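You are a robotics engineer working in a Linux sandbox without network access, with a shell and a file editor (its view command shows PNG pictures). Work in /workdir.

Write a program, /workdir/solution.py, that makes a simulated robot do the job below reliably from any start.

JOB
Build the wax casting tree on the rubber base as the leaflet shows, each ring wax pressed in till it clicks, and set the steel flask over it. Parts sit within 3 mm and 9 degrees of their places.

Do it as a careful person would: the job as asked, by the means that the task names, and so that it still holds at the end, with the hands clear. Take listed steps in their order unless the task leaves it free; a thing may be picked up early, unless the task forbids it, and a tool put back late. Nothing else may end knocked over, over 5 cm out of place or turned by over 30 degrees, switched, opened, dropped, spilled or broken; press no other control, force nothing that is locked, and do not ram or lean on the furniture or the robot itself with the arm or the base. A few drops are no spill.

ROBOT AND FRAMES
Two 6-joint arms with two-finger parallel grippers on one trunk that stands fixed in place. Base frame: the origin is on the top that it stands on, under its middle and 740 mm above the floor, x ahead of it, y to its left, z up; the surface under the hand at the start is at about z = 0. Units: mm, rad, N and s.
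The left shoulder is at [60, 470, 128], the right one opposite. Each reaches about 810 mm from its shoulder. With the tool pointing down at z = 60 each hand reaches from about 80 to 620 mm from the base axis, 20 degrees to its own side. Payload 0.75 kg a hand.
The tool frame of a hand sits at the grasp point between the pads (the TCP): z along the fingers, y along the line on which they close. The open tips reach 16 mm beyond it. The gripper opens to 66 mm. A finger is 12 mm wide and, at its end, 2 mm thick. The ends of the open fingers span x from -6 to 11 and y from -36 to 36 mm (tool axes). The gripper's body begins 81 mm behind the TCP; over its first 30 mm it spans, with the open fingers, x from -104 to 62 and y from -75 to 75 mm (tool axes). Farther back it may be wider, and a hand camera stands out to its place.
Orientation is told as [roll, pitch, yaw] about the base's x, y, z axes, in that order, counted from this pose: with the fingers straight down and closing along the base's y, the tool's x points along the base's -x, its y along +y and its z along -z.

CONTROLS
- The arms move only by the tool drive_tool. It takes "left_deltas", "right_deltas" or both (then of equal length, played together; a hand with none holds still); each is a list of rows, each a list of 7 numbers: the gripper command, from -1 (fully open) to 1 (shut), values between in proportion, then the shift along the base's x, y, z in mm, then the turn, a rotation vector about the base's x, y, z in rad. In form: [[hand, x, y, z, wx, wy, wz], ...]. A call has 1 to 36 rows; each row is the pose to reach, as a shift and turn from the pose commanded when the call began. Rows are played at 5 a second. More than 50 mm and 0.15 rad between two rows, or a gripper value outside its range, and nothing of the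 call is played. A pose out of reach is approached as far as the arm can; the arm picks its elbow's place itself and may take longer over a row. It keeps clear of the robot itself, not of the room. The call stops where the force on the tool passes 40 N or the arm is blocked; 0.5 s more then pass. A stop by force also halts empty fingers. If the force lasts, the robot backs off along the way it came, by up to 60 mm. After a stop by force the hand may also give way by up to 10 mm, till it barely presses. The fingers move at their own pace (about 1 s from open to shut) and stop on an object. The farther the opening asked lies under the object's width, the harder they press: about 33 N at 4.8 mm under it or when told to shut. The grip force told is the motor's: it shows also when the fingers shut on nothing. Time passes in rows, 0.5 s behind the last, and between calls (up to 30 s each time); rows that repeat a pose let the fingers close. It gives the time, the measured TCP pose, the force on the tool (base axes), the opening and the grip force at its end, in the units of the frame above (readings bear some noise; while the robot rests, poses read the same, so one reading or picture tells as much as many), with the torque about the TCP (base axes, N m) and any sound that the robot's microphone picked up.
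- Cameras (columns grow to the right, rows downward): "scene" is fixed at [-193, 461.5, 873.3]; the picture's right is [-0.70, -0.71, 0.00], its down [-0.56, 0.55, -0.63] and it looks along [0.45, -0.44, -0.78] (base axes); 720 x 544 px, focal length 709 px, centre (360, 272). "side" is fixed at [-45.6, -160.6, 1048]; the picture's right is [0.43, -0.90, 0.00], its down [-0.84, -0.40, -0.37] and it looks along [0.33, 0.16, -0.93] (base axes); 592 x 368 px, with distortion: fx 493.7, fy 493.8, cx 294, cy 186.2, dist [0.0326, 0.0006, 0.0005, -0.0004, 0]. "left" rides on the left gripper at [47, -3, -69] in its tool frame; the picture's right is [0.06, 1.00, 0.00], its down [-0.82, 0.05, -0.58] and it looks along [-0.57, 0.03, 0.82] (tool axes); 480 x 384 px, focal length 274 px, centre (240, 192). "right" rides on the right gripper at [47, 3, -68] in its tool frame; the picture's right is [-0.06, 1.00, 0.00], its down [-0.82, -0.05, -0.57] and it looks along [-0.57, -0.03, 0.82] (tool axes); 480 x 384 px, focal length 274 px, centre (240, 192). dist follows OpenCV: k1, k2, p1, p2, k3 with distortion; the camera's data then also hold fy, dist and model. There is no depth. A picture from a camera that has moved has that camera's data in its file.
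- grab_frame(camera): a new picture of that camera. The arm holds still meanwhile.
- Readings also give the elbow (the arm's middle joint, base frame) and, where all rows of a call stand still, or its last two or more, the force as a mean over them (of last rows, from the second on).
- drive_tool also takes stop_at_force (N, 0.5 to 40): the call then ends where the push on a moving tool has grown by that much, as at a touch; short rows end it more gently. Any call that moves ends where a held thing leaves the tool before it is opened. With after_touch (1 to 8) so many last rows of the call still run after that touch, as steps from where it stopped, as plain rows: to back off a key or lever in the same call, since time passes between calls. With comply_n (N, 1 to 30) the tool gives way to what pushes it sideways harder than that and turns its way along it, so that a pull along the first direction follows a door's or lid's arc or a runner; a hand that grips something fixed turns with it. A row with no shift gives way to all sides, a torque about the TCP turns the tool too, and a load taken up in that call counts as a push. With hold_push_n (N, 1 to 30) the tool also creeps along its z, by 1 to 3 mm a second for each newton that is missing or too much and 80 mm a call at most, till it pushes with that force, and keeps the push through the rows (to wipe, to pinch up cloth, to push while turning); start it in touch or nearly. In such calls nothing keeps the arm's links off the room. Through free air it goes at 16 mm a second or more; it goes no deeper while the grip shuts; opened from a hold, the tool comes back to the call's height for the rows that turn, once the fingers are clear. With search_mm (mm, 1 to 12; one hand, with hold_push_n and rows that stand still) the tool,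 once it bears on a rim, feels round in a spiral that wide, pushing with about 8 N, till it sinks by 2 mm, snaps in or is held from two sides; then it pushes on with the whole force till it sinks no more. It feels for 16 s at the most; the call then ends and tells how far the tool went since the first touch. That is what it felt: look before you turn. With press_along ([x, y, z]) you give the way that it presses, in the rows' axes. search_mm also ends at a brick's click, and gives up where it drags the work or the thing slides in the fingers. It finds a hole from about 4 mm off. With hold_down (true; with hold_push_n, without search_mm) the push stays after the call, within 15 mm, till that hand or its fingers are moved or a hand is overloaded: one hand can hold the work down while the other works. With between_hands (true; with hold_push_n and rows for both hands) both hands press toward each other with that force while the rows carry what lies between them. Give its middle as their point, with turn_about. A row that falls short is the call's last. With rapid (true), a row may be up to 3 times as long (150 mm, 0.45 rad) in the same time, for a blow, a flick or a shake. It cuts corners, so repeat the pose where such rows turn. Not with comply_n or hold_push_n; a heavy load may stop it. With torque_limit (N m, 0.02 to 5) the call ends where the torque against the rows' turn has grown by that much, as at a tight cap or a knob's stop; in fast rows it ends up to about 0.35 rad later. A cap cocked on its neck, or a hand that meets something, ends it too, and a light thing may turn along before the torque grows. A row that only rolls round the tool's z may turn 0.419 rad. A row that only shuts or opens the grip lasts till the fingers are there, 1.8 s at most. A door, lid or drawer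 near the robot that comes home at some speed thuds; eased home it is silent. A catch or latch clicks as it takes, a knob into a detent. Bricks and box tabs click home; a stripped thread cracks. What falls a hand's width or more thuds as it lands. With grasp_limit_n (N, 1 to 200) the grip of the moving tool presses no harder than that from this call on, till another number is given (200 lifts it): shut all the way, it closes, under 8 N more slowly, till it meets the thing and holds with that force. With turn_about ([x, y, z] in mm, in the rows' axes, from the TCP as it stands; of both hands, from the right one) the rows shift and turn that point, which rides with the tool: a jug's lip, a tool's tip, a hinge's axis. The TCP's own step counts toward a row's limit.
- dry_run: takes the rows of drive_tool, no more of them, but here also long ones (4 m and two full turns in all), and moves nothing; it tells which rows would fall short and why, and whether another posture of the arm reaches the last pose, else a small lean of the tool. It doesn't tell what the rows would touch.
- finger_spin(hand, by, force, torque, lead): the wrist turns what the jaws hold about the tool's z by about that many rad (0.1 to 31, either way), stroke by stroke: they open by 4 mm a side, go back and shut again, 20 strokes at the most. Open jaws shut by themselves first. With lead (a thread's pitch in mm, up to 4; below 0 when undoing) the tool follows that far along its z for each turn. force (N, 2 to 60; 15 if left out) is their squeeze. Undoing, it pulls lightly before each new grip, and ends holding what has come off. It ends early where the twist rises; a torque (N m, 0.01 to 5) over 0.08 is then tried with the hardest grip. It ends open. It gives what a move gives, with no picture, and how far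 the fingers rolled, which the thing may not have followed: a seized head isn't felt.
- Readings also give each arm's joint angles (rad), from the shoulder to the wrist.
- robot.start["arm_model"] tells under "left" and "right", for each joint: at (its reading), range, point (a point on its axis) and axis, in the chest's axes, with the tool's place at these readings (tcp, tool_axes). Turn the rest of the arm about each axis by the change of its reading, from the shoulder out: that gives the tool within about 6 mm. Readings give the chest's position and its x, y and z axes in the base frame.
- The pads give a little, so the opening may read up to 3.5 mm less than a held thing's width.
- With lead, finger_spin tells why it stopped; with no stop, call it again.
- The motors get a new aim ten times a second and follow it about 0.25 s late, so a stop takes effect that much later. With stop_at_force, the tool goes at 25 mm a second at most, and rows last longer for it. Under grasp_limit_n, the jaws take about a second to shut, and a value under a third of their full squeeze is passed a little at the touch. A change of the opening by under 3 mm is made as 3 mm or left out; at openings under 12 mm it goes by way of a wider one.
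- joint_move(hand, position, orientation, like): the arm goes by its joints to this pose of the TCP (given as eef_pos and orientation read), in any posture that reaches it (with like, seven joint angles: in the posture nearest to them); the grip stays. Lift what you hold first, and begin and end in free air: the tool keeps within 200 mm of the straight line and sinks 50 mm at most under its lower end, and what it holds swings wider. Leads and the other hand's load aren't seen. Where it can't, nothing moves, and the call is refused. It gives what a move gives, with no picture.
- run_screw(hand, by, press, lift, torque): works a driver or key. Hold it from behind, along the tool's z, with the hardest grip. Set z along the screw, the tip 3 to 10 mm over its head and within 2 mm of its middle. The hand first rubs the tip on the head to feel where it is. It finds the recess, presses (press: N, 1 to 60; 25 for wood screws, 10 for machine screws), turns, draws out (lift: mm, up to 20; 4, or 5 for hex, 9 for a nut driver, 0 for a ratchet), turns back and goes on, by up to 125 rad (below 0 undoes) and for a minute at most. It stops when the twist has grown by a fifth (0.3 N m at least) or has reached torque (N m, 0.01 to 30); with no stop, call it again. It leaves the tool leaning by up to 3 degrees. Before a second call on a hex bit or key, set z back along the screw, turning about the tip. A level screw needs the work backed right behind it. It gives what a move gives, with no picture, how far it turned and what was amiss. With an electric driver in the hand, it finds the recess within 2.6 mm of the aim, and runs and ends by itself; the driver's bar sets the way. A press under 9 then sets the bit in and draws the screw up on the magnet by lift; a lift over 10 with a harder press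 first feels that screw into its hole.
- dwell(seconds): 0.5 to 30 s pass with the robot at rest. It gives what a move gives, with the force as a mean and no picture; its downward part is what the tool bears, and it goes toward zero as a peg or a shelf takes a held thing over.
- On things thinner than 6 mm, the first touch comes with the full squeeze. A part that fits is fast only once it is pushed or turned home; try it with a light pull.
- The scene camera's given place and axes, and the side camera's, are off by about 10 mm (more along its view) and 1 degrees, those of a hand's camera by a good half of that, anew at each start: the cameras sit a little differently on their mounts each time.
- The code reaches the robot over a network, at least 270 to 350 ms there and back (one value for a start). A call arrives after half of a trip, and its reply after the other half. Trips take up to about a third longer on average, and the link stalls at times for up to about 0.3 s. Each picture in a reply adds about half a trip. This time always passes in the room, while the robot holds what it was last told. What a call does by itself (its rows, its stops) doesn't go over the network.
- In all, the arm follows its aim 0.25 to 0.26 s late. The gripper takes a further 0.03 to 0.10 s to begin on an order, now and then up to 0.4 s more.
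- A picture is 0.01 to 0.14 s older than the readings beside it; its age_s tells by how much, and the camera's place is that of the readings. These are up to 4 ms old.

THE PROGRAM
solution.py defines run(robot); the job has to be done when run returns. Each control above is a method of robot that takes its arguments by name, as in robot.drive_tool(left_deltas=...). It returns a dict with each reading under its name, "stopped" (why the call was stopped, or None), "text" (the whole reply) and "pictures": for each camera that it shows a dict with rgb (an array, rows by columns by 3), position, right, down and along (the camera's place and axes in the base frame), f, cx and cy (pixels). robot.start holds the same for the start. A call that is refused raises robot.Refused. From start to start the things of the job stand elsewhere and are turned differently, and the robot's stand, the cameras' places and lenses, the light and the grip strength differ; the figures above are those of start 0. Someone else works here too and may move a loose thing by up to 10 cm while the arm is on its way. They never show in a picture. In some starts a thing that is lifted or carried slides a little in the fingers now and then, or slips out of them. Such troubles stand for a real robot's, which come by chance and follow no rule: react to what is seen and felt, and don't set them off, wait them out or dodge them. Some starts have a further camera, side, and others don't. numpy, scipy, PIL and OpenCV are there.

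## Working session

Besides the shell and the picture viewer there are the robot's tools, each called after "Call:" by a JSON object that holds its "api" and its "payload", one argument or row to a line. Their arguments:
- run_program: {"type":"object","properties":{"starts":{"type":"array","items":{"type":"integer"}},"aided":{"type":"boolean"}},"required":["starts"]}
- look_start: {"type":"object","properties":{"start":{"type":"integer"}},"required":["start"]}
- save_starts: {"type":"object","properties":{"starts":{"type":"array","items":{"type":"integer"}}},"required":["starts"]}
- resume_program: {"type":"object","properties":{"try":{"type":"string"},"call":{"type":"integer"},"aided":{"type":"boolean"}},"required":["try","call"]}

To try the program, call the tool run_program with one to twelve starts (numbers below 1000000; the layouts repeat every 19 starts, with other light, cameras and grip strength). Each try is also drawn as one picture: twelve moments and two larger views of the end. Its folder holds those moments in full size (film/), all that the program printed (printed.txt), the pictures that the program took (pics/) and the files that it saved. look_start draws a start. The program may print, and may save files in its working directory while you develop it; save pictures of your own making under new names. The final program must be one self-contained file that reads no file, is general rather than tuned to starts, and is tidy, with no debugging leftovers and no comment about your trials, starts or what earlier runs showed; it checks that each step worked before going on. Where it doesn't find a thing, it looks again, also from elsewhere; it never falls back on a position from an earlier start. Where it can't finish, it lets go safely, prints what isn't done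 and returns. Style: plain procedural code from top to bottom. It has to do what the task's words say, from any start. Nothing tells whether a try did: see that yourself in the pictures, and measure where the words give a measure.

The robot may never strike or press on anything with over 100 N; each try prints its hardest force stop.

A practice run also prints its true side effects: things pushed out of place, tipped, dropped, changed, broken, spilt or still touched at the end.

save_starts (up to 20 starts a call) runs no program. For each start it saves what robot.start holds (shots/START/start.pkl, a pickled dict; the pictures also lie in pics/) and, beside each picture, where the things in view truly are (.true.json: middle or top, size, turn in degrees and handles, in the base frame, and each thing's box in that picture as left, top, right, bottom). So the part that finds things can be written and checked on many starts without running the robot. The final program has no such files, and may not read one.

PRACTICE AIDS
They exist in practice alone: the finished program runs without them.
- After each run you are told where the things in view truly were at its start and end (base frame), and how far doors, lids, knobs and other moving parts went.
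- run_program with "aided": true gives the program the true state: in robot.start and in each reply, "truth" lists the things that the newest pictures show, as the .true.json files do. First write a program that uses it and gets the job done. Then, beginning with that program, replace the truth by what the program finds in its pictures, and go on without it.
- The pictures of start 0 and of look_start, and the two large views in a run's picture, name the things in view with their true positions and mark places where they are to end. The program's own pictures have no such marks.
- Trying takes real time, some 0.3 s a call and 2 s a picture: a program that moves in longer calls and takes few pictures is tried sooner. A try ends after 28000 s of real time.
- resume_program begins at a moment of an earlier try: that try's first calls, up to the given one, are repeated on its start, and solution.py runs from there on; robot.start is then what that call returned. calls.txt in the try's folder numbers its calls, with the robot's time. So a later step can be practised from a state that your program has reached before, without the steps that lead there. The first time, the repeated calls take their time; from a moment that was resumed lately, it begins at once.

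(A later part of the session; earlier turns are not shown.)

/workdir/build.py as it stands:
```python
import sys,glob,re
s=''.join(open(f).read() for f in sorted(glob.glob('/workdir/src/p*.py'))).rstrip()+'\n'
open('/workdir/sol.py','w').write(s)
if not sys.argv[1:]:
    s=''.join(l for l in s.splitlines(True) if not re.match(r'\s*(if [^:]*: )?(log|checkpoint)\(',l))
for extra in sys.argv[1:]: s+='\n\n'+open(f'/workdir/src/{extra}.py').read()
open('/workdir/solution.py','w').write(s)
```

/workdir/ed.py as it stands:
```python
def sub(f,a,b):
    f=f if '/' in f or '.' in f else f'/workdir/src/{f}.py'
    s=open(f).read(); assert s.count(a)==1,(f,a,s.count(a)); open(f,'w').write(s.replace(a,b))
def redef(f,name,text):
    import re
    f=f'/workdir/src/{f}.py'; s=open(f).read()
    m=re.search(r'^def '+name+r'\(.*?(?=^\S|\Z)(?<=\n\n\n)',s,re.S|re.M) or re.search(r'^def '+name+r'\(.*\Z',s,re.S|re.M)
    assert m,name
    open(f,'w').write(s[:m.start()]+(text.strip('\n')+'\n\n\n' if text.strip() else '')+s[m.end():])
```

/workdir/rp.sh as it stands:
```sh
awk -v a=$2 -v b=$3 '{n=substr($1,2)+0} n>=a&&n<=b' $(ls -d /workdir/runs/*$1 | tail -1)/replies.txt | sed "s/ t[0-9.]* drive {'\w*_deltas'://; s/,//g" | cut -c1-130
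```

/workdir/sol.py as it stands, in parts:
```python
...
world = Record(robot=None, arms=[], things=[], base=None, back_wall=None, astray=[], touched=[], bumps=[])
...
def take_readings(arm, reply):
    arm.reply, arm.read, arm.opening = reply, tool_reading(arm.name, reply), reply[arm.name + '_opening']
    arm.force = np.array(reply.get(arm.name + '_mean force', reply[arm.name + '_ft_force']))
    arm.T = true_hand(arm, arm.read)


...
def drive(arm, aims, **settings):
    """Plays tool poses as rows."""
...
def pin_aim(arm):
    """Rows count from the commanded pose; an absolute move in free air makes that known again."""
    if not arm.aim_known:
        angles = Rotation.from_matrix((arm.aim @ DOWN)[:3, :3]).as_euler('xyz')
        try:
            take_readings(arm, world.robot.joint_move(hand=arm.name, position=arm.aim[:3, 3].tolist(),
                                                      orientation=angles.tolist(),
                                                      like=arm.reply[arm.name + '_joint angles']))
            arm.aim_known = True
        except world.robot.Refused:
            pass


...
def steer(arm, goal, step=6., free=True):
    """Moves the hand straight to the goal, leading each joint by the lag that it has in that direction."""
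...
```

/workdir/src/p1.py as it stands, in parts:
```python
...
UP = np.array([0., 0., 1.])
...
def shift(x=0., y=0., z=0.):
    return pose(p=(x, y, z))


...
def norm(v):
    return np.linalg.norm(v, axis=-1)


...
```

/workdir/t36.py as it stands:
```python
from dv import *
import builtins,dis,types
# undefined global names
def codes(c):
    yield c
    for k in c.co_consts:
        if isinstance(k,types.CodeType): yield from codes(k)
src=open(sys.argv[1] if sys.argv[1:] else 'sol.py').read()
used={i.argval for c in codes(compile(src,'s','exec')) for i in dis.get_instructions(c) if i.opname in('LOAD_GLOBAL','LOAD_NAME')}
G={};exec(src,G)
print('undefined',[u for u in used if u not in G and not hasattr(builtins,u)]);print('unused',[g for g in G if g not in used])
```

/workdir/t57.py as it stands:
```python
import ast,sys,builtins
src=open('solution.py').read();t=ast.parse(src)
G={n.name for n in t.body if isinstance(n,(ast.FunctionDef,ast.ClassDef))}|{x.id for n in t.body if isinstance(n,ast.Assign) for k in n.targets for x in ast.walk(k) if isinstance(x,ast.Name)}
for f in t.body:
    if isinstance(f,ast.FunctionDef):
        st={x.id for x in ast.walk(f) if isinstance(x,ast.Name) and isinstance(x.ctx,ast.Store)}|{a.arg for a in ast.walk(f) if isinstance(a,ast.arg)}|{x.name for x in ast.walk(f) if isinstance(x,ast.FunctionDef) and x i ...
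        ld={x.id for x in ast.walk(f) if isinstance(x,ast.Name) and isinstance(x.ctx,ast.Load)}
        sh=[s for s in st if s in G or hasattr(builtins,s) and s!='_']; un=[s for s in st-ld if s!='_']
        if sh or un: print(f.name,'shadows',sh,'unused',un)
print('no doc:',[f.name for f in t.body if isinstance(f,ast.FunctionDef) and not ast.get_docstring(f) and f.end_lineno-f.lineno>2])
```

Call:
{"api": "run_program", "payload": {
  "starts": [170],
  "aided": true
}}

```text
start 170: the program ran to its end; ended at 173 s after 74 calls; force stops 0; side effects: none; picture: runs/054_start170/film.png
truly, at the start (base frame, mm): rubber sprue base middle [21.0, -134.0, 11.0], turned -29.0 degrees; red sprue rod middle [310.0, 120.0, 42.0], turned -90.0 degrees; orange wax runner middle [160.0, -54.0, 6.0], turned 166.0 degrees; red wax spacer middle [382.0, 15.0, 17.0], turned -76.0 degrees; yellow wax runner middle [136.0, 149.0, 6.0], turned -147.0 degrees; steel casting flask middle [349.0, -103.0, 60.0], turned -60.0 degrees; blue ring wax middle [220.0, 310.0, 25.0], turned 0.0 degrees; blue ring wax middle [220.0, 270.0, 25.0], turned 0.0 degrees; blue ring wax middle [220.0, 230.0, 25.0], turned 0.0 degrees; blue ring wax middle [220.0, 190.0, 25.0], turned 0.0 degrees; green ring wax middle [313.0, 28.0, 4.0], turned 56.0 degrees; green ring wax middle [130.0, -201.0, 4.0], turned -21.0 degrees; green ring wax middle [339.0, -279.0, 4.0], turned 157.0 degrees; green ring wax middle [301.0, -378.0, 4.0], turned -123.0 degrees; purple ring wax middle [187.0, -369.0, 5.0], turned -53.0 degrees; casting leaflet middle [536.0, 1.0, 133.0], turned -89.0 degrees
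truly, at the end (base frame, mm): rubber sprue base middle [21.0, -134.0, 11.0], turned -29.0 degrees; red sprue rod middle [310.0, 120.0, 42.0], turned -90.0 degrees; orange wax runner middle [160.0, -54.0, 6.0], turned 166.0 degrees; red wax spacer middle [382.0, 15.0, 17.0], turned -76.0 degrees; yellow wax runner middle [136.0, 149.0, 6.0], turned -147.0 degrees; steel casting flask middle [349.0, -103.0, 60.0], turned -60.0 degrees; blue ring wax middle [220.0, 310.0, 25.0], turned 0.0 degrees; blue ring wax middle [220.0, 270.0, 25.0], turned 0.0 degrees; blue ring wax middle [220.0, 230.0, 25.0], turned 0.0 degrees; blue ring wax middle [220.0, 190.0, 25.0], turned 0.0 degrees; green ring wax middle [313.0, 28.0, 4.0], turned 56.0 degrees; green ring wax middle [130.0, -201.0, 4.0], turned -21.0 degrees; green ring wax middle [339.0, -279.0, 4.0], turned 157.0 degrees; green ring wax middle [301.0, -378.0, 4.0], turned -123.0 degrees; purple ring wax middle [187.0, -369.0, 5.0], turned -53.0 degrees
in the right arm cannot reach there
at [-36.19 -56.99  12.74]
freed [-36.37 -56.47  13.46]
parked 0
in the right arm cannot reach there
at [-36.51 -53.61  15.41]
freed [-36.7  -53.4   15.92]
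0 the right arm cannot reach there [-35.17 -57.72  13.6 ]
freed [-35.68 -56.88  15.45]
parked 1
```

```bash
cd /workdir && tail -28 runs/054_start170/replies.txt | sed "s/ t[0-9.]* drive {'\w*_deltas'://; s/,//g; s/right hand out of reach approached as far as the arm can/OOR/" | cut -c1-330
```

```text
#47 2} [343.7 -456.1 250.1] F[0.1 0.2 0.6] o21.2 g0.1 
#48 36} [-47.9 -93.5 269.6] F[-0.6 0.6 3.6] o21.2 g0.0 
#49 5} [-46.1 -92.3 64.8] F[-1.1 2.3 4.1] o21.2 g0.1 
#50 10} [-37.4 -70.1 23.0] F[3.1 -7.4 2.7] o21.2 g0.1 
#51 3} [-37.0 -69.1 23.3] F[2.6 -3.2 -3.2] o21.2 g0.0 {'OOR': "row 2 (row 2: the arm would meet the robot's body; short by 4.0 mm and 0.0 rad)"}
#52 8} [-37.1 -68.8 23.6] F[2.8 -3.9 -4.0] o21.2 g0.1 {'OOR': "row 1 (row 1: the arm would meet the robot's body; short by 16.0 mm and 0.035 rad)"}
#53 7} [-37.2 -68.6 23.8] F[2.2 -3.7 -2.0] o21.2 g0.1 {'OOR': "row 1 (row 1: the arm would meet the robot's body; short by 10.0 mm and 0.017 rad)"}
#54 7} [-37.2 -68.6 24.0] F[1.6 -3.1 -1.7] o21.2 g0.1 {'OOR': "row 1 (row 1: the arm would meet the robot's body; short by 11.0 mm and 0.017 rad)"}
#55 t121.2 joint {} [-36.9 -68.8 22.7] F[-0.5 1.1 4.4] o21.2 g0.0 
#56 36} [292.9 -430.4 233.6] F[1.1 1.5 -5.7] o21.2 g0.0 
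#57 6} [333.9 -456.5 256.1] F[-6.6 -0.9 -5.1] o21.2 g0.1 
#58 2} [334.7 -456.5 255.9] F[-7.2 -0.2 -4.9] o21.2 g0.0 
#59 36} [-50.2 -90.2 269.0] F[-0.3 0.4 4.6] o21.2 g0.0 
#60 5} [-48.7 -91.4 68.5] F[-1.4 1.4 5.1] o21.2 g0.2 
#61 11} [-36.3 -69.1 23.2] F[3.4 -6.6 3.5] o21.2 g0.1 
#62 3} [-37.3 -66.1 25.8] F[4.9 -7.2 1.4] o21.2 g0.1 
#63 3} [-37.4 -65.8 25.9] F[4.0 -7.0 1.0] o21.2 g0.1 {'OOR': "row 2 (row 2: the arm would meet the robot's body; short by 4.0 mm and 0.0 rad)"}
#64 7} [-37.5 -65.7 26.0] F[4.6 -6.6 1.2] o21.2 g0.1 {'OOR': "row 1 (row 1: the arm would meet the robot's body; short by 10.0 mm and 0.017 rad)"}
#65 7} [-37.5 -65.7 26.3] F[4.0 -6.2 1.4] o21.2 g0.1 {'OOR': "row 1 (row 1: the arm would meet the robot's body; short by 10.0 mm and 0.017 rad)"}
#66 7} [-37.6 -65.6 26.4] F[3.3 -5.3 1.3] o21.2 g0.2 {'OOR': "row 1 (row 1: the arm would meet the robot's body; short by 9.0 mm and 0.017 rad)"}
#67 t155.4 joint {} [-37.7 -65.7 24.8] F[-0.9 0.0 3.1] o21.2 g0.1 
#68 36} [-36.2 -69.8 24.3] F[-0.4 1.7 -7.2] o21.2 g0.1 {'OOR': "row 1 (row 1: the arm would meet the robot's body; short by 12.0 mm and 0.017 rad)"}
#69 8} [-36.6 -69.3 25.6] F[-1.8 3.4 -5.1] o21.2 g0.1 {'OOR': "row 1 (row 1: the arm would meet the robot's body; short by 16.0 mm and 0.035 rad)"}
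#70 8} [-36.6 -69.1 25.8] F[-1.8 2.6 -5.7] o21.2 g0.1 {'OOR': "row 1 (row 1: the arm would meet the robot's body; short by 9.0 mm and 0.017 rad)"}
#71 7} [-36.7 -69.0 26.1] F[-2.1 3.5 -5.7] o21.2 g0.0 {'OOR': "row 1 (row 1: the arm would meet the robot's body; short by 10.0 mm and 0.017 rad)"}
#72 t162.7 joint {} [-36.1 -69.1 24.4] F[-0.7 1.5 4.1] o21.2 g0.1 
#73 36} [291.3 -429.9 235.2] F[0.4 0.0 -6.7] o21.2 g0.0 
#74 6} [334.5 -454.1 256.1] F[-7.9 -0.1 -5.0] o21.2 g0.1 
```

```bash
cd /workdir && python3 - <<'EOF'
from ed import *
redef('p8','draw_back','''
def draw_back(arm):
    """Draws a hand out as it came in; where that is barred, back along its fingers or else away from the robot."""
    with suppress(NoWay):
        return steer(arm, shift(*30 * arm.way_out) @ arm.T, free=False)
    away = min((arm.T[:3, 3] - [0 * UP, arm.shoulder]) * [1, 1, 0], key=norm)
    for side in (-arm.T[:3, 2], .9 * away / norm(away) + .4 * UP):
        with suppress(NoWay):
            return drive(arm, [shift(*distance * side) @ arm.aim for distance in range(5, 35, 5)])
''')
EOF
sed -n 1,32p src/p1.py
```

```text
"""Builds the wax casting tree on the rubber base and sets the flask over it.

Each part has a 3D model whose outline is fitted to the hand cameras' pictures.
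A survey of the table finds the parts and calibrates both arms. Then the parts
are fetched in the leaflet's order, lined up by sight, seated and checked.
Units are mm, rad and N. Poses are 4 x 4 matrices in the base frame. A hand's
frame has the tool's axes and its origin midway between the fingertips.
"""
from types import SimpleNamespace as Record

import cv2
import numpy as np
from scipy.spatial import cKDTree
from scipy.spatial.transform import Rotation

PI = np.pi
UP = np.array([0., 0., 1.])
# What is known of the scene. astray lists the things that have to be found again, touched those that the
# fingers work on, and bumps the poses at which a hand was stopped.
world = Record(robot=None, arms=[], things=[], base=None, back_wall=None, astray=[], touched=[], bumps=[])


class Trouble(Exception):
    """A step did not work as planned."""


class NoWay(Trouble):
    """No clear way leads to a pose."""


# ---------------------------------------------------------------- poses
```

```bash
cd /workdir && python3 - <<'EOF'
from ed import *
sub('p1','from types import','from contextlib import suppress\nfrom types import')
sub('p3','''        try:
            take_readings(arm, world.robot.joint_move(''','''        with suppress(world.robot.Refused):
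            take_readings(arm, world.robot.joint_move(''')
sub('p3','''            arm.aim_known = True
        except world.robot.Refused:
            pass
''','''            arm.aim_known = True
''')
EOF
python3 build.py dev e4
```

```text
(no output)
```

Call:
{"api": "run_program", "payload": {
  "starts": [170],
  "aided": true
}}

```text
start 170: the program ran to its end; ended at 166 s after 67 calls; force stops 0; side effects: none; picture: runs/055_start170/film.png
truly, at the start (base frame, mm): rubber sprue base middle [21.0, -134.0, 11.0], turned -29.0 degrees; red sprue rod middle [310.0, 120.0, 42.0], turned -90.0 degrees; orange wax runner middle [160.0, -54.0, 6.0], turned 166.0 degrees; red wax spacer middle [382.0, 15.0, 17.0], turned -76.0 degrees; yellow wax runner middle [136.0, 149.0, 6.0], turned -147.0 degrees; steel casting flask middle [349.0, -103.0, 60.0], turned -60.0 degrees; blue ring wax middle [220.0, 310.0, 25.0], turned 0.0 degrees; blue ring wax middle [220.0, 270.0, 25.0], turned 0.0 degrees; blue ring wax middle [220.0, 230.0, 25.0], turned 0.0 degrees; blue ring wax middle [220.0, 190.0, 25.0], turned 0.0 degrees; green ring wax middle [313.0, 28.0, 4.0], turned 56.0 degrees; green ring wax middle [130.0, -201.0, 4.0], turned -21.0 degrees; green ring wax middle [339.0, -279.0, 4.0], turned 157.0 degrees; green ring wax middle [301.0, -378.0, 4.0], turned -123.0 degrees; purple ring wax middle [187.0, -369.0, 5.0], turned -53.0 degrees; casting leaflet middle [536.0, 1.0, 133.0], turned -89.0 degrees
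truly, at the end (base frame, mm): rubber sprue base middle [-11.0, -224.0, 11.0], turned -29.0 degrees; red sprue rod middle [310.0, 120.0, 42.0], turned -90.0 degrees; orange wax runner middle [160.0, -54.0, 6.0], turned 166.0 degrees; red wax spacer middle [382.0, 15.0, 17.0], turned -76.0 degrees; yellow wax runner middle [136.0, 149.0, 6.0], turned -147.0 degrees; steel casting flask middle [349.0, -103.0, 60.0], turned -60.0 degrees; blue ring wax middle [220.0, 310.0, 25.0], turned 0.0 degrees; blue ring wax middle [220.0, 270.0, 25.0], turned 0.0 degrees; blue ring wax middle [220.0, 230.0, 25.0], turned 0.0 degrees; blue ring wax middle [220.0, 190.0, 25.0], turned 0.0 degrees; green ring wax middle [313.0, 28.0, 4.0], turned 56.0 degrees; green ring wax middle [130.0, -201.0, 4.0], turned -21.0 degrees; green ring wax middle [339.0, -279.0, 4.0], turned 157.0 degrees; green ring wax middle [301.0, -378.0, 4.0], turned -123.0 degrees; purple ring wax middle [187.0, -369.0, 5.0], turned -53.0 degrees
in the right arm cannot reach there
at [-37.24 -55.83  12.98]
freed [-46.23 -66.45  37.65]
parked 0
in the right arm cannot reach there
at [-33.85 -55.21  13.71]
freed [-41.53 -66.59  32.85]
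parked 0
```

```bash
cd /workdir && python3 build.py && ./py t36.py solution.py; python3 t57.py; awk 'length>120' solution.py; wc -l solution.py; grep -n "log(\|checkpoint\|DEG" solution.py; cp -r src src_056; cp solution.py final_056.py
```

```text
undefined []
unused ['__builtins__', '__doc__', 'run']
no doc: ['pose', 'take_readings', 'view_pose']
2305 solution.py
841:        shade = np.log(cv2.GaussianBlur(pic.luma, (0, 0), 1.2) + 20)
```

Call:
{"api": "run_program", "payload": {
  "starts": [185,186,187,188,189,190,191,192,193,194]
}}

```text
start 185: the program ran to its end; ended at 1861 s after 889 calls; force stops 0; side effects: none; picture: runs/056_start185/film.png
truly, at the start (base frame, mm): rubber sprue base middle [339.0, -172.0, 11.0], turned -32.0 degrees; red sprue rod middle [360.0, 120.0, 42.0], turned -90.0 degrees; orange wax runner middle [416.0, 253.0, 6.0], turned 62.0 degrees; red wax spacer middle [199.0, -89.0, 17.0], turned -25.0 degrees; yellow wax runner middle [305.0, 451.0, 6.0], turned 140.0 degrees; steel casting flask middle [408.0, -383.0, 60.0], turned -165.0 degrees; blue ring wax middle [270.0, 310.0, 25.0], turned 0.0 degrees; blue ring wax middle [270.0, 270.0, 25.0], turned 0.0 degrees; blue ring wax middle [270.0, 230.0, 25.0], turned 0.0 degrees; blue ring wax middle [270.0, 190.0, 25.0], turned 0.0 degrees; green ring wax middle [183.0, -367.0, 4.0], turned -101.0 degrees; green ring wax middle [91.0, -21.0, 4.0], turned -172.0 degrees; green ring wax middle [274.0, -27.0, 4.0], turned 114.0 degrees; green ring wax middle [168.0, -261.0, 4.0], turned 111.0 degrees; purple ring wax middle [438.0, 70.0, 5.0], turned 133.0 degrees; casting leaflet middle [601.0, 22.0, 133.0], turned -94.0 degrees
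truly, at the end (base frame, mm): rubber sprue base middle [339.0, -171.0, 11.0], turned -32.0 degrees; red sprue rod middle [339.0, -171.0, 44.0], turned 148.0 degrees; orange wax runner middle [340.0, -171.0, 28.0], turned -121.0 degrees; red wax spacer middle [340.0, -171.0, 51.0], turned -173.0 degrees; yellow wax runner middle [339.0, -171.0, 74.0], turned 57.0 degrees; steel casting flask middle [339.0, -171.0, 66.0], turned -109.0 degrees; blue ring wax middle [354.0, -147.0, 43.0], turned 58.0 degrees; blue ring wax middle [316.0, -157.0, 43.0], turned 61.0 degrees; blue ring wax middle [363.0, -185.0, 43.0], turned -123.0 degrees; blue ring wax middle [326.0, -195.0, 43.0], turned -118.0 degrees; green ring wax middle [316.0, -156.0, 89.0], turned 55.0 degrees; green ring wax middle [354.0, -148.0, 89.0], turned 58.0 degrees; green ring wax middle [362.0, -186.0, 89.0], turned 59.0 degrees; green ring wax middle [324.0, -194.0, 89.0], turned 59.0 degrees; purple ring wax middle [339.0, -171.0, 93.0], turned 61.0 degrees
The tree stands in its flask.

start 186: the program ran to its end; ended at 1469 s after 744 calls; force stops 0; side effects: none; picture: runs/056_start186/film.png
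truly, at the start (base frame, mm): rubber sprue base middle [322.0, -74.0, 11.0], turned 94.0 degrees; red sprue rod middle [360.0, 120.0, 42.0], turned -90.0 degrees; orange wax runner middle [113.0, 195.0, 6.0], turned 62.0 degrees; red wax spacer middle [221.0, -425.0, 17.0], turned -93.0 degrees; yellow wax runner middle [177.0, -13.0, 6.0], turned 32.0 degrees; steel casting flask middle [185.0, -309.0, 60.0], turned 106.0 degrees; blue ring wax middle [270.0, 310.0, 25.0], turned 0.0 degrees; blue ring wax middle [270.0, 270.0, 25.0], turned 0.0 degrees; blue ring wax middle [270.0, 230.0, 25.0], turned 0.0 degrees; blue ring wax middle [270.0, 190.0, 25.0], turned 0.0 degrees; green ring wax middle [327.0, -293.0, 4.0], turned 28.0 degrees; green ring wax middle [330.0, -191.0, 4.0], turned 120.0 degrees; green ring wax middle [135.0, -127.0, 4.0], turned -63.0 degrees; green ring wax middle [454.0, -274.0, 4.0], turned 129.0 degrees; purple ring wax middle [449.0, -21.0, 5.0], turned 123.0 degrees; casting leaflet middle [612.0, -2.0, 133.0], turned -94.0 degrees
truly, at the end (base frame, mm): rubber sprue base middle [323.0, -73.0, 11.0], turned 94.0 degrees; red sprue rod middle [323.0, -73.0, 44.0], turned -177.0 degrees; orange wax runner middle [323.0, -73.0, 28.0], turned -86.0 degrees; red wax spacer middle [323.0, -73.0, 51.0], turned 117.0 degrees; yellow wax runner middle [323.0, -73.0, 74.0], turned 94.0 degrees; steel casting flask middle [323.0, -73.0, 66.0], turned -38.0 degrees; blue ring wax middle [295.0, -75.0, 43.0], turned 93.0 degrees; blue ring wax middle [325.0, -100.0, 43.0], turned 92.0 degrees; blue ring wax middle [321.0, -45.0, 43.0], turned -86.0 degrees; blue ring wax middle [350.0, -71.0, 43.0], turned -84.0 degrees; green ring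 wax middle [325.0, -100.0, 89.0], turned 91.0 degrees; green ring wax middle [295.0, -75.0, 89.0], turned 96.0 degrees; green ring wax middle [350.0, -71.0, 89.0], turned 94.0 degrees; green ring wax middle [321.0, -45.0, 89.0], turned 94.0 degrees; purple ring wax middle [323.0, -73.0, 93.0], turned 94.0 degrees
Setback: the blue ring does not show where it was.
The tree stands in its flask.

start 187: the program ran to its end; ended at 1789 s after 877 calls; force stops 0; side effects: none; picture: runs/056_start187/film.png
truly, at the start (base frame, mm): rubber sprue base middle [385.0, -159.0, 11.0], turned -10.0 degrees; red sprue rod middle [360.0, 120.0, 42.0], turned -90.0 degrees; orange wax runner middle [104.0, 284.0, 6.0], turned 112.0 degrees; red wax spacer middle [152.0, -1.0, 17.0], turned -1.0 degrees; yellow wax runner middle [420.0, 301.0, 6.0], turned -158.0 degrees; steel casting flask middle [387.0, -401.0, 60.0], turned -75.0 degrees; blue ring wax middle [270.0, 310.0, 25.0], turned 0.0 degrees; blue ring wax middle [270.0, 270.0, 25.0], turned 0.0 degrees; blue ring wax middle [270.0, 230.0, 25.0], turned 0.0 degrees; blue ring wax middle [270.0, 190.0, 25.0], turned 0.0 degrees; green ring wax middle [416.0, 50.0, 4.0], turned -59.0 degrees; green ring wax middle [295.0, -59.0, 4.0], turned 45.0 degrees; green ring wax middle [182.0, -359.0, 4.0], turned -126.0 degrees; green ring wax middle [363.0, -301.0, 4.0], turned 111.0 degrees; purple ring wax middle [236.0, 107.0, 5.0], turned 130.0 degrees; casting leaflet middle [590.0, -50.0, 133.0], turned -89.0 degrees
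truly, at the end (base frame, mm): rubber sprue base middle [385.0, -159.0, 11.0], turned -10.0 degrees; red sprue rod middle [385.0, -159.0, 44.0], turned 169.0 degrees; orange wax runner middle [385.0, -159.0, 28.0], turned 168.0 degrees; red wax spacer middle [385.0, -158.0, 51.0], turned 72.0 degrees; yellow wax runner middle [386.0, -158.0, 74.0], turned -101.0 degrees; steel casting flask middle [384.0, -159.0, 66.0], turned -57.0 degrees; blue ring wax middle [358.0, -153.0, 43.0], turned 80.0 degrees; blue ring wax middle [379.0, -186.0, 43.0], turned 78.0 degrees; blue ring wax middle [390.0, -132.0, 43.0], turned 78.0 degrees; blue ring wax middle [412.0, -164.0, 43.0], turned -105.0 degrees; green ring wax middle [413.0, -164.0, 89.0], turned 82.0 degrees; green ring wax middle [380.0, -185.0, 89.0], turned 78.0 degrees; green ring wax middle [359.0, -153.0, 89.0], turned 80.0 degrees; green ring wax middle [391.0, -131.0, 89.0], turned 80.0 degrees; purple ring wax middle [386.0, -158.0, 93.0], turned -96.0 degrees
The tree stands in its flask.

start 188: the program ran to its end; ended at 1680 s after 815 calls; force stops 0; side effects: none; picture: runs/056_start188/film.png
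truly, at the start (base frame, mm): rubber sprue base middle [66.0, -144.0, 11.0], turned -153.0 degrees; red sprue rod middle [360.0, 120.0, 42.0], turned -90.0 degrees; orange wax runner middle [157.0, 329.0, 6.0], turned -10.0 degrees; red wax spacer middle [363.0, 19.0, 17.0], turned 176.0 degrees; yellow wax runner middle [301.0, 426.0, 6.0], turned 112.0 degrees; steel casting flask middle [388.0, -256.0, 60.0], turned 39.0 degrees; blue ring wax middle [270.0, 310.0, 25.0], turned 0.0 degrees; blue ring wax middle [270.0, 270.0, 25.0], turned 0.0 degrees; blue ring wax middle [270.0, 230.0, 25.0], turned 0.0 degrees; blue ring wax middle [270.0, 190.0, 25.0], turned 0.0 degrees; green ring wax middle [300.0, 7.0, 4.0], turned 155.0 degrees; green ring wax middle [300.0, 91.0, 4.0], turned 134.0 degrees; green ring wax middle [208.0, -242.0, 4.0], turned -90.0 degrees; green ring wax middle [431.0, -105.0, 4.0], turned 148.0 degrees; purple ring wax middle [341.0, -358.0, 5.0], turned -89.0 degrees; casting leaflet middle [614.0, -46.0, 133.0], turned -90.0 degrees
truly, at the end (base frame, mm): rubber sprue base middle [67.0, -141.0, 11.0], turned -153.0 degrees; red sprue rod middle [67.0, -141.0, 44.0], turned 27.0 degrees; orange wax runner middle [67.0, -141.0, 28.0], turned 117.0 degrees; red wax spacer middle [67.0, -141.0, 51.0], turned -75.0 degrees; yellow wax runner middle [67.0, -141.0, 74.0], turned -153.0 degrees; steel casting flask middle [67.0, -141.0, 66.0], turned 156.0 degrees; blue ring wax middle [91.0, -129.0, 43.0], turned -65.0 degrees; blue ring wax middle [42.0, -153.0, 43.0], turned 119.0 degrees; blue ring wax middle [79.0, -166.0, 43.0], turned -65.0 degrees; blue ring wax middle [54.0, -116.0, 43.0], turned -62.0 degrees; green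 ring wax middle [79.0, -165.0, 89.0], turned 120.0 degrees; green ring wax middle [54.0, -116.0, 89.0], turned 115.0 degrees; green ring wax middle [91.0, -128.0, 89.0], turned 118.0 degrees; green ring wax middle [42.0, -153.0, 89.0], turned 111.0 degrees; purple ring wax middle [67.0, -141.0, 93.0], turned 117.0 degrees
Setback: the orange runner does not show where it was.
The tree stands in its flask.

start 189: the program ran to its end; ended at 1429 s after 711 calls; force stops 0; side effects: none; picture: runs/056_start189/film.png
truly, at the start (base frame, mm): rubber sprue base middle [21.0, -134.0, 11.0], turned -29.0 degrees; red sprue rod middle [310.0, 120.0, 42.0], turned -90.0 degrees; orange wax runner middle [160.0, -54.0, 6.0], turned 166.0 degrees; red wax spacer middle [382.0, 15.0, 17.0], turned -76.0 degrees; yellow wax runner middle [136.0, 149.0, 6.0], turned -147.0 degrees; steel casting flask middle [349.0, -103.0, 60.0], turned -60.0 degrees; blue ring wax middle [220.0, 310.0, 25.0], turned 0.0 degrees; blue ring wax middle [220.0, 270.0, 25.0], turned 0.0 degrees; blue ring wax middle [220.0, 230.0, 25.0], turned 0.0 degrees; blue ring wax middle [220.0, 190.0, 25.0], turned 0.0 degrees; green ring wax middle [313.0, 28.0, 4.0], turned 56.0 degrees; green ring wax middle [129.0, -201.0, 4.0], turned -21.0 degrees; green ring wax middle [339.0, -280.0, 4.0], turned 157.0 degrees; green ring wax middle [301.0, -378.0, 4.0], turned -123.0 degrees; purple ring wax middle [187.0, -369.0, 5.0], turned -53.0 degrees; casting leaflet middle [536.0, 1.0, 133.0], turned -89.0 degrees
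truly, at the end (base frame, mm): rubber sprue base middle [21.0, -133.0, 11.0], turned -29.0 degrees; red sprue rod middle [21.0, -133.0, 44.0], turned 152.0 degrees; orange wax runner middle [21.0, -133.0, 28.0], turned -119.0 degrees; red wax spacer middle [22.0, -133.0, 51.0], turned -95.0 degrees; yellow wax runner middle [21.0, -132.0, 74.0], turned -28.0 degrees; steel casting flask middle [20.0, -133.0, 66.0], turned -30.0 degrees; blue ring wax middle [8.0, -157.0, 43.0], turned 61.0 degrees; blue ring wax middle [45.0, -146.0, 43.0], turned 61.0 degrees; blue ring wax middle [35.0, -109.0, 43.0], turned 63.0 degrees; blue ring wax middle [-3.0, -119.0, 43.0], turned 61.0 degrees; green ring wax middle [8.0, -157.0, 89.0], turned -118.0 degrees; green ring wax middle [46.0, -146.0, 89.0], turned -118.0 degrees
The tree stands in its flask.

start 190: the program ran to its end; ended at 1310 s after 685 calls; force stops 0; side effects: none; picture: runs/056_start190/film.png
truly, at the start (base frame, mm): rubber sprue base middle [222.0, 23.0, 11.0], turned -16.0 degrees; red sprue rod middle [360.0, 120.0, 42.0], turned -90.0 degrees; orange wax runner middle [99.0, 190.0, 6.0], turned 65.0 degrees; red wax spacer middle [406.0, -145.0, 17.0], turned 177.0 degrees; yellow wax runner middle [442.0, 409.0, 6.0], turned -158.0 degrees; steel casting flask middle [372.0, -364.0, 60.0], turned -162.0 degrees; blue ring wax middle [270.0, 310.0, 25.0], turned 0.0 degrees; blue ring wax middle [270.0, 270.0, 25.0], turned 0.0 degrees; blue ring wax middle [270.0, 230.0, 25.0], turned 0.0 degrees; blue ring wax middle [270.0, 190.0, 25.0], turned 0.0 degrees; green ring wax middle [247.0, -87.0, 4.0], turned 140.0 degrees; green ring wax middle [416.0, -50.0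, 4.0], turned -109.0 degrees; green ring wax middle [116.0, -90.0, 4.0], turned 36.0 degrees; green ring wax middle [407.0, 3.0, 4.0], turned -64.0 degrees; purple ring wax middle [311.0, -220.0, 5.0], turned -68.0 degrees; casting leaflet middle [586.0, 73.0, 133.0], turned -84.0 degrees
truly, at the end (base frame, mm): rubber sprue base middle [222.0, 22.0, 11.0], turned -16.0 degrees; red sprue rod middle [222.0, 22.0, 44.0], turned 74.0 degrees; orange wax runner middle [222.0, 22.0, 28.0], turned 74.0 degrees; red wax spacer middle [222.0, 22.0, 51.0], turned -24.0 degrees; yellow wax runner middle [222.0, 22.0, 74.0], turned -106.0 degrees; steel casting flask middle [221.0, 22.0, 66.0], turned -87.0 degrees; blue ring wax middle [230.0, 48.0, 43.0], turned -16.0 degrees; blue ring wax middle [248.0, 14.0, 43.0], turned 163.0 degrees; blue ring wax middle [196.0, 30.0, 43.0], turned -16.0 degrees; blue ring wax middle [214.0, -4.0, 43.0], turned -16.0 degrees; green ring wax middle [249.0, 14.0, 89.0], turned -14.0 degrees; green ring wax middle [214.0, -5.0, 89.0], turned -14.0 degrees; green ring wax middle [196.0, 30.0, 89.0], turned -16.0 degrees; green ring wax middle [230.0, 48.0, 89.0], turned -15.0 degrees; purple ring wax middle [222.0, 22.0, 93.0], turned -16.0 degrees
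The tree stands in its flask.

start 191: the program ran to its end; ended at 1484 s after 754 calls; force stops 0; side effects: none; picture: runs/056_start191/film.png
truly, at the start (base frame, mm): rubber sprue base middle [285.0, 15.0, 11.0], turned -95.0 degrees; red sprue rod middle [360.0, 120.0, 42.0], turned -90.0 degrees; orange wax runner middle [260.0, 408.0, 6.0], turned 14.0 degrees; red wax spacer middle [183.0, 42.0, 17.0], turned -92.0 degrees; yellow wax runner middle [598.0, 228.0, 6.0], turned 128.0 degrees; steel casting flask middle [117.0, -216.0, 60.0], turned 131.0 degrees; blue ring wax middle [270.0, 310.0, 25.0], turned 0.0 degrees; blue ring wax middle [270.0, 270.0, 25.0], turned 0.0 degrees; blue ring wax middle [270.0, 230.0, 25.0], turned 0.0 degrees; blue ring wax middle [270.0, 190.0, 25.0], turned 0.0 degrees; green ring wax middle [406.0, 12.0, 4.0], turned 106.0 degrees; green ring wax middle [230.0, -401.0, 4.0], turned -96.0 degrees; green ring wax middle [408.0, -117.0, 4.0], turned 166.0 degrees; green ring wax middle [365.0, -229.0, 4.0], turned 179.0 degrees; purple ring wax middle [255.0, 106.0, 5.0], turned 88.0 degrees; casting leaflet middle [564.0, -54.0, 133.0], turned -86.0 degrees
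truly, at the end (base frame, mm): rubber sprue base middle [286.0, 13.0, 11.0], turned -95.0 degrees; red sprue rod middle [286.0, 13.0, 44.0], turned 86.0 degrees; orange wax runner middle [286.0, 13.0, 28.0], turned 86.0 degrees; red wax spacer middle [287.0, 13.0, 51.0], turned -90.0 degrees; yellow wax runner middle [287.0, 13.0, 74.0], turned 86.0 degrees; steel casting flask middle [287.0, 14.0, 66.0], turned -24.0 degrees; blue ring wax middle [314.0, 11.0, 43.0], turned -95.0 degrees; blue ring wax middle [259.0, 15.0, 43.0], turned 85.0 degrees; blue ring wax middle [284.0, -14.0, 43.0], turned 87.0 degrees; blue ring wax middle [288.0, 40.0, 43.0], turned -92.0 degrees; green ring wax middle [259.0, 15.0, 89.0], turned 83.0 degrees; green ring wax middle [289.0, 41.0, 89.0], turned 84.0 degrees; green ring wax middle [285.0, -14.0, 89.0], turned 85.0 degrees; green ring wax middle [314.0, 12.0, 89.0], turned 86.0 degrees; purple ring wax middle [287.0, 13.0, 93.0], turned 86.0 degrees
Setback: the green ring does not show where it was.
The tree stands in its flask.

start 192: the program ran to its end; ended at 1541 s after 772 calls; force stops 0; side effects: none; picture: runs/056_start192/film.png
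truly, at the start (base frame, mm): rubber sprue base middle [139.0, 230.0, 11.0], turned -101.0 degrees; red sprue rod middle [360.0, 120.0, 42.0], turned -90.0 degrees; orange wax runner middle [340.0, 267.0, 6.0], turned 170.0 degrees; red wax spacer middle [250.0, -32.0, 17.0], turned 50.0 degrees; yellow wax runner middle [206.0, 422.0, 6.0], turned -91.0 degrees; steel casting flask middle [336.0, -221.0, 60.0], turned 132.0 degrees; blue ring wax middle [270.0, 310.0, 25.0], turned 0.0 degrees; blue ring wax middle [270.0, 270.0, 25.0], turned 0.0 degrees; blue ring wax middle [270.0, 230.0, 25.0], turned 0.0 degrees; blue ring wax middle [270.0, 190.0, 25.0], turned 0.0 degrees; green ring wax middle [387.0, -6.0, 4.0], turned 82.0 degrees; green ring wax middle [97.0, -303.0, 4.0], turned -49.0 degrees; green ring wax middle [471.0, -28.0, 4.0], turned -91.0 degrees; green ring wax middle [310.0, -57.0, 4.0], turned 121.0 degrees; purple ring wax middle [426.0, -95.0, 5.0], turned 55.0 degrees; casting leaflet middle [614.0, -69.0, 133.0], turned -92.0 degrees
truly, at the end (base frame, mm): rubber sprue base middle [139.0, 228.0, 11.0], turned -101.0 degrees; red sprue rod middle [139.0, 227.0, 44.0], turned 77.0 degrees; orange wax runner middle [139.0, 227.0, 28.0], turned 166.0 degrees; red wax spacer middle [139.0, 227.0, 51.0], turned 149.0 degrees; yellow wax runner middle [139.0, 227.0, 74.0], turned -14.0 degrees; steel casting flask middle [140.0, 228.0, 66.0], turned 2.0 degrees; blue ring wax middle [166.0, 221.0, 43.0], turned -101.0 degrees; blue ring wax middle [146.0, 254.0, 43.0], turned 81.0 degrees; blue ring wax middle [133.0, 201.0, 43.0], turned -102.0 degrees; blue ring wax middle [112.0, 234.0, 43.0], turned 73.0 degrees; green ring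 wax middle [132.0, 200.0, 89.0], turned -102.0 degrees; green ring wax middle [166.0, 220.0, 89.0], turned -102.0 degrees; green ring wax middle [112.0, 234.0, 89.0], turned 77.0 degrees; green ring wax middle [146.0, 254.0, 89.0], turned -102.0 degrees; purple ring wax middle [139.0, 227.0, 93.0], turned 82.0 degrees
The tree stands in its flask.

start 193: the program ran to its end; ended at 1449 s after 733 calls; force stops 0; side effects: none; picture: runs/056_start193/film.png
truly, at the start (base frame, mm): rubber sprue base middle [146.0, -80.0, 11.0], turned -63.0 degrees; red sprue rod middle [260.0, 120.0, 42.0], turned -90.0 degrees; orange wax runner middle [342.0, 50.0, 6.0], turned -161.0 degrees; red wax spacer middle [323.0, -212.0, 17.0], turned -67.0 degrees; yellow wax runner middle [422.0, 361.0, 6.0], turned -139.0 degrees; steel casting flask middle [300.0, -59.0, 60.0], turned -95.0 degrees; blue ring wax middle [170.0, 310.0, 25.0], turned 0.0 degrees; blue ring wax middle [170.0, 270.0, 25.0], turned 0.0 degrees; blue ring wax middle [170.0, 230.0, 25.0], turned 0.0 degrees; blue ring wax middle [170.0, 190.0, 25.0], turned 0.0 degrees; green ring wax middle [241.0, -253.0, 4.0], turned -43.0 degrees; green ring wax middle [-16.0, -95.0, 4.0], turned -108.0 degrees; green ring wax middle [279.0, -200.0, 4.0], turned -153.0 degrees; green ring wax middle [-38.0, -303.0, 4.0], turned 38.0 degrees; purple ring wax middle [141.0, 62.0, 5.0], turned 35.0 degrees; casting leaflet middle [507.0, -49.0, 133.0], turned -93.0 degrees
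truly, at the end (base frame, mm): rubber sprue base middle [145.0, -81.0, 11.0], turned -64.0 degrees; red sprue rod middle [145.0, -81.0, 44.0], turned 117.0 degrees; orange wax runner middle [145.0, -81.0, 28.0], turned -153.0 degrees; red wax spacer middle [145.0, -80.0, 51.0], turned -157.0 degrees; yellow wax runner middle [145.0, -80.0, 74.0], turned -63.0 degrees; steel casting flask middle [145.0, -82.0, 66.0], turned -99.0 degrees; blue ring wax middle [120.0, -93.0, 43.0], turned 118.0 degrees; blue ring wax middle [133.0, -56.0, 43.0], turned 117.0 degrees; blue ring wax middle [157.0, -105.0, 43.0], turned -64.0 degrees; blue ring wax middle [170.0, -68.0, 43.0], turned -59.0 degrees; green ring wax middle [157.0, -105.0, 89.0], turned 118.0 degrees; green ring wax middle [120.0, -93.0, 89.0], turned 114.0 degrees; green ring wax middle [169.0, -68.0, 89.0], turned 116.0 degrees; green ring wax middle [132.0, -56.0, 89.0], turned 113.0 degrees; purple ring wax middle [145.0, -81.0, 93.0], turned -64.0 degrees
The tree stands in its flask.

start 194: the program ran to its end; ended at 1437 s after 709 calls; force stops 0; side effects: none; picture: runs/056_start194/film.png
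truly, at the start (base frame, mm): rubber sprue base middle [305.0, 3.0, 11.0], turned 104.0 degrees; red sprue rod middle [360.0, 120.0, 42.0], turned -90.0 degrees; orange wax runner middle [360.0, 272.0, 6.0], turned -79.0 degrees; red wax spacer middle [230.0, -137.0, 17.0], turned -157.0 degrees; yellow wax runner middle [196.0, 182.0, 6.0], turned -18.0 degrees; steel casting flask middle [337.0, -243.0, 60.0], turned -87.0 degrees; blue ring wax middle [270.0, 310.0, 25.0], turned 0.0 degrees; blue ring wax middle [270.0, 270.0, 25.0], turned 0.0 degrees; blue ring wax middle [270.0, 230.0, 25.0], turned 0.0 degrees; blue ring wax middle [270.0, 190.0, 25.0], turned 0.0 degrees; green ring wax middle [414.0, -19.0, 4.0], turned 144.0 degrees; green ring wax middle [136.0, 22.0, 4.0], turned 150.0 degrees; green ring wax middle [161.0, -168.0, 4.0], turned -169.0 degrees; green ring wax middle [341.0, -378.0, 4.0], turned -9.0 degrees; purple ring wax middle [423.0, -185.0, 5.0], turned 5.0 degrees; casting leaflet middle [584.0, 66.0, 133.0], turned -88.0 degrees
truly, at the end (base frame, mm): rubber sprue base middle [305.0, 3.0, 11.0], turned 104.0 degrees; red sprue rod middle [305.0, 3.0, 44.0], turned 103.0 degrees; orange wax runner middle [306.0, 3.0, 28.0], turned -76.0 degrees; red wax spacer middle [306.0, 4.0, 51.0], turned -124.0 degrees; yellow wax runner middle [306.0, 3.0, 74.0], turned 13.0 degrees; steel casting flask middle [305.0, 3.0, 66.0], turned -43.0 degrees; blue ring wax middle [332.0, 10.0, 43.0], turned -77.0 degrees; blue ring wax middle [279.0, -3.0, 43.0], turned 102.0 degrees; blue ring wax middle [312.0, -23.0, 43.0], turned 105.0 degrees; blue ring wax middle [299.0, 30.0, 43.0], turned -72.0 degrees; green ring wax middle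 [279.0, -3.0, 89.0], turned 103.0 degrees; green ring wax middle [299.0, 30.0, 89.0], turned 107.0 degrees; green ring wax middle [312.0, -24.0, 89.0], turned 106.0 degrees; green ring wax middle [332.0, 9.0, 89.0], turned 105.0 degrees; purple ring wax middle [305.0, 3.0, 93.0], turned 103.0 degrees
Setback: the orange runner does not show where it was.
The tree stands in its flask.
```

```bash
cd /workdir; ls runs/056_start189/pics | grep png | tail -12 | tr '\n' ' '; ls runs/056_start189/pics | tail -4; ls runs/056_start189/film; cat > last.py <<'EOF'
import sys,glob,cv2,numpy as np
fs=sorted(glob.glob(f'runs/{sys.argv[1]}/pics/*.png'),key=lambda f:int(f.split('/')[-1].split('_')[0]))
idx=[int(a) for a in sys.argv[2:]]
ims=[cv2.imread(fs[i]) for i in idx]
cv2.imwrite('pics/m.png',np.hstack(ims));print([fs[i] for i in idx])
EOF
./py last.py 056_start189 -4 -2 -1
```

```text
732_right.png 735_right.png 737_right.png 739_right.png 743_right.png 745_right.png 749_right.png 752_right.png 754_right.png 756_right.png 761_right.png 765_right.png 761_right.json
761_right.png
765_right.json
765_right.png
00_0s.png
01_41s.png
02_111s.png
03_163s.png
04_257s.png
05_364s.png
06_454s.png
07_623s.png
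08_852s.png
09_1049s.png
10_1228s.png
11_1429s.png
['runs/056_start189/pics/754_right.png', 'runs/056_start189/pics/761_right.png', 'runs/056_start189/pics/765_right.png']
```

View /workdir/pics/m.png

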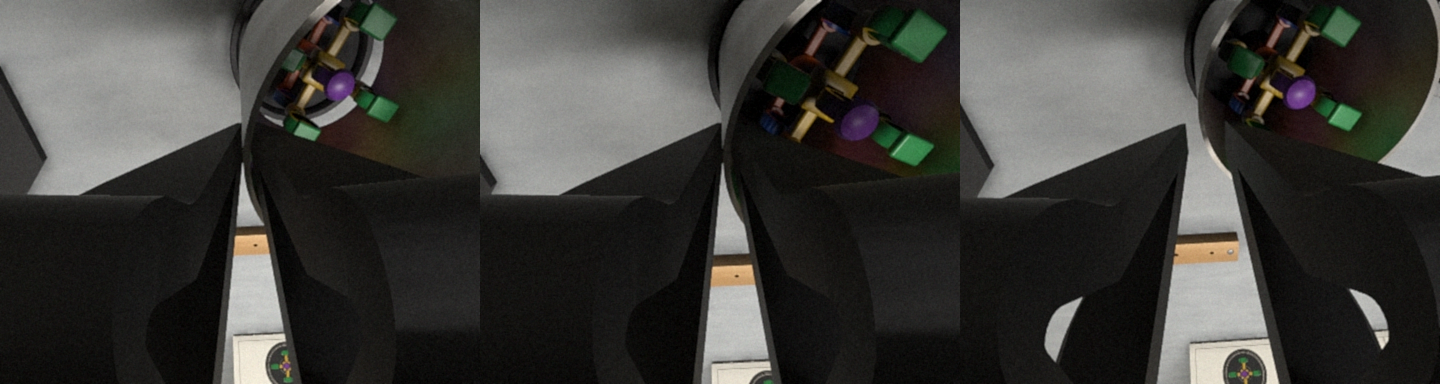

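```bash
cd /workdir && head -c 600 runs/056_start186/calls.txt; echo; for s in 186 188 191 194; do echo == $s; cat runs/056_start$s/printed.txt; grep -c . runs/056_start$s/calls.txt; grep -n -i "thud\|pop\|left the tool" runs/056_start$s/calls.txt | head; done; cat runs/056_start186/pics/$(ls runs/056_start186/pics | grep json | tail -1)
```

```text
1 0.9 s joint_move
2 4.0 s drive_tool
3 5.0 s joint_move
4 7.6 s drive_tool
5 9.3 s drive_tool
6 9.8 s grab_frame
7 12.0 s drive_tool
8 12.4 s grab_frame
9 15.2 s drive_tool
10 15.6 s grab_frame
11 18.4 s drive_tool
12 18.7 s grab_frame
13 22.6 s drive_tool
14 22.9 s grab_frame
15 25.3 s drive_tool
16 25.6 s grab_frame
17 28.6 s drive_tool
18 28.9 s grab_frame
19 31.7 s drive_tool
20 32.0 s grab_frame
21 35.0 s drive_tool
22 35.3 s grab_frame
23 37.1 s drive_tool
24 37.5 s grab_frame
25 39.5 s drive_tool
26 41.2 s drive_tool
27 41.5 s grab_frame
28 43.7 s drive_tool
29 44.1 s grab_frame
30 47.
== 186
Setback: the blue ring does not show where it was.
The tree stands in its flask.
744
== 188
Setback: the orange runner does not show where it was.
The tree stands in its flask.
815
== 191
Setback: the green ring does not show where it was.
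The tree stands in its flask.
754
== 194
Setback: the orange runner does not show where it was.
The tree stands in its flask.
709
{"position": [266.8, -95.2, 238.2], "right": [0.5367, 0.8423, 0.0488], "down": [0.6943, -0.4738, 0.5418], "along": [0.4795, -0.2569, -0.8391], "f": 274.2, "cx": 240.0, "cy": 192.0, "age_s": 0.05}
```

```bash
cd /workdir && cat > sheet.py <<'EOF'
import sys,glob,cv2,numpy as np
fs=sorted(glob.glob(f'runs/{sys.argv[1]}/pics/*.png'),key=lambda f:int(f.split('/')[-1].split('_')[0]))
a,b=int(sys.argv[2]),int(sys.argv[3]);w=int(sys.argv[4]) if len(sys.argv)>4 else 160;n=1600//w
ims=[]
for i in range(a,min(b,len(fs))):
    im=cv2.resize(cv2.imread(fs[i])[:288,60:420],(w,w*4//5),interpolation=cv2.INTER_AREA);cv2.putText(im,str(i),(2,w*4//5-4),0,.45,(0,255,255),1);ims.append(im)
ims+=[ims[0]*0]*(-len(ims)%n)
cv2.imwrite('pics/m.png',np.vstack([np.hstack(ims[k:k+n]) for k in range(0,len(ims),n)]));print(len(fs))
EOF
./py sheet.py 056_start186 50 130
```

```text
231
```

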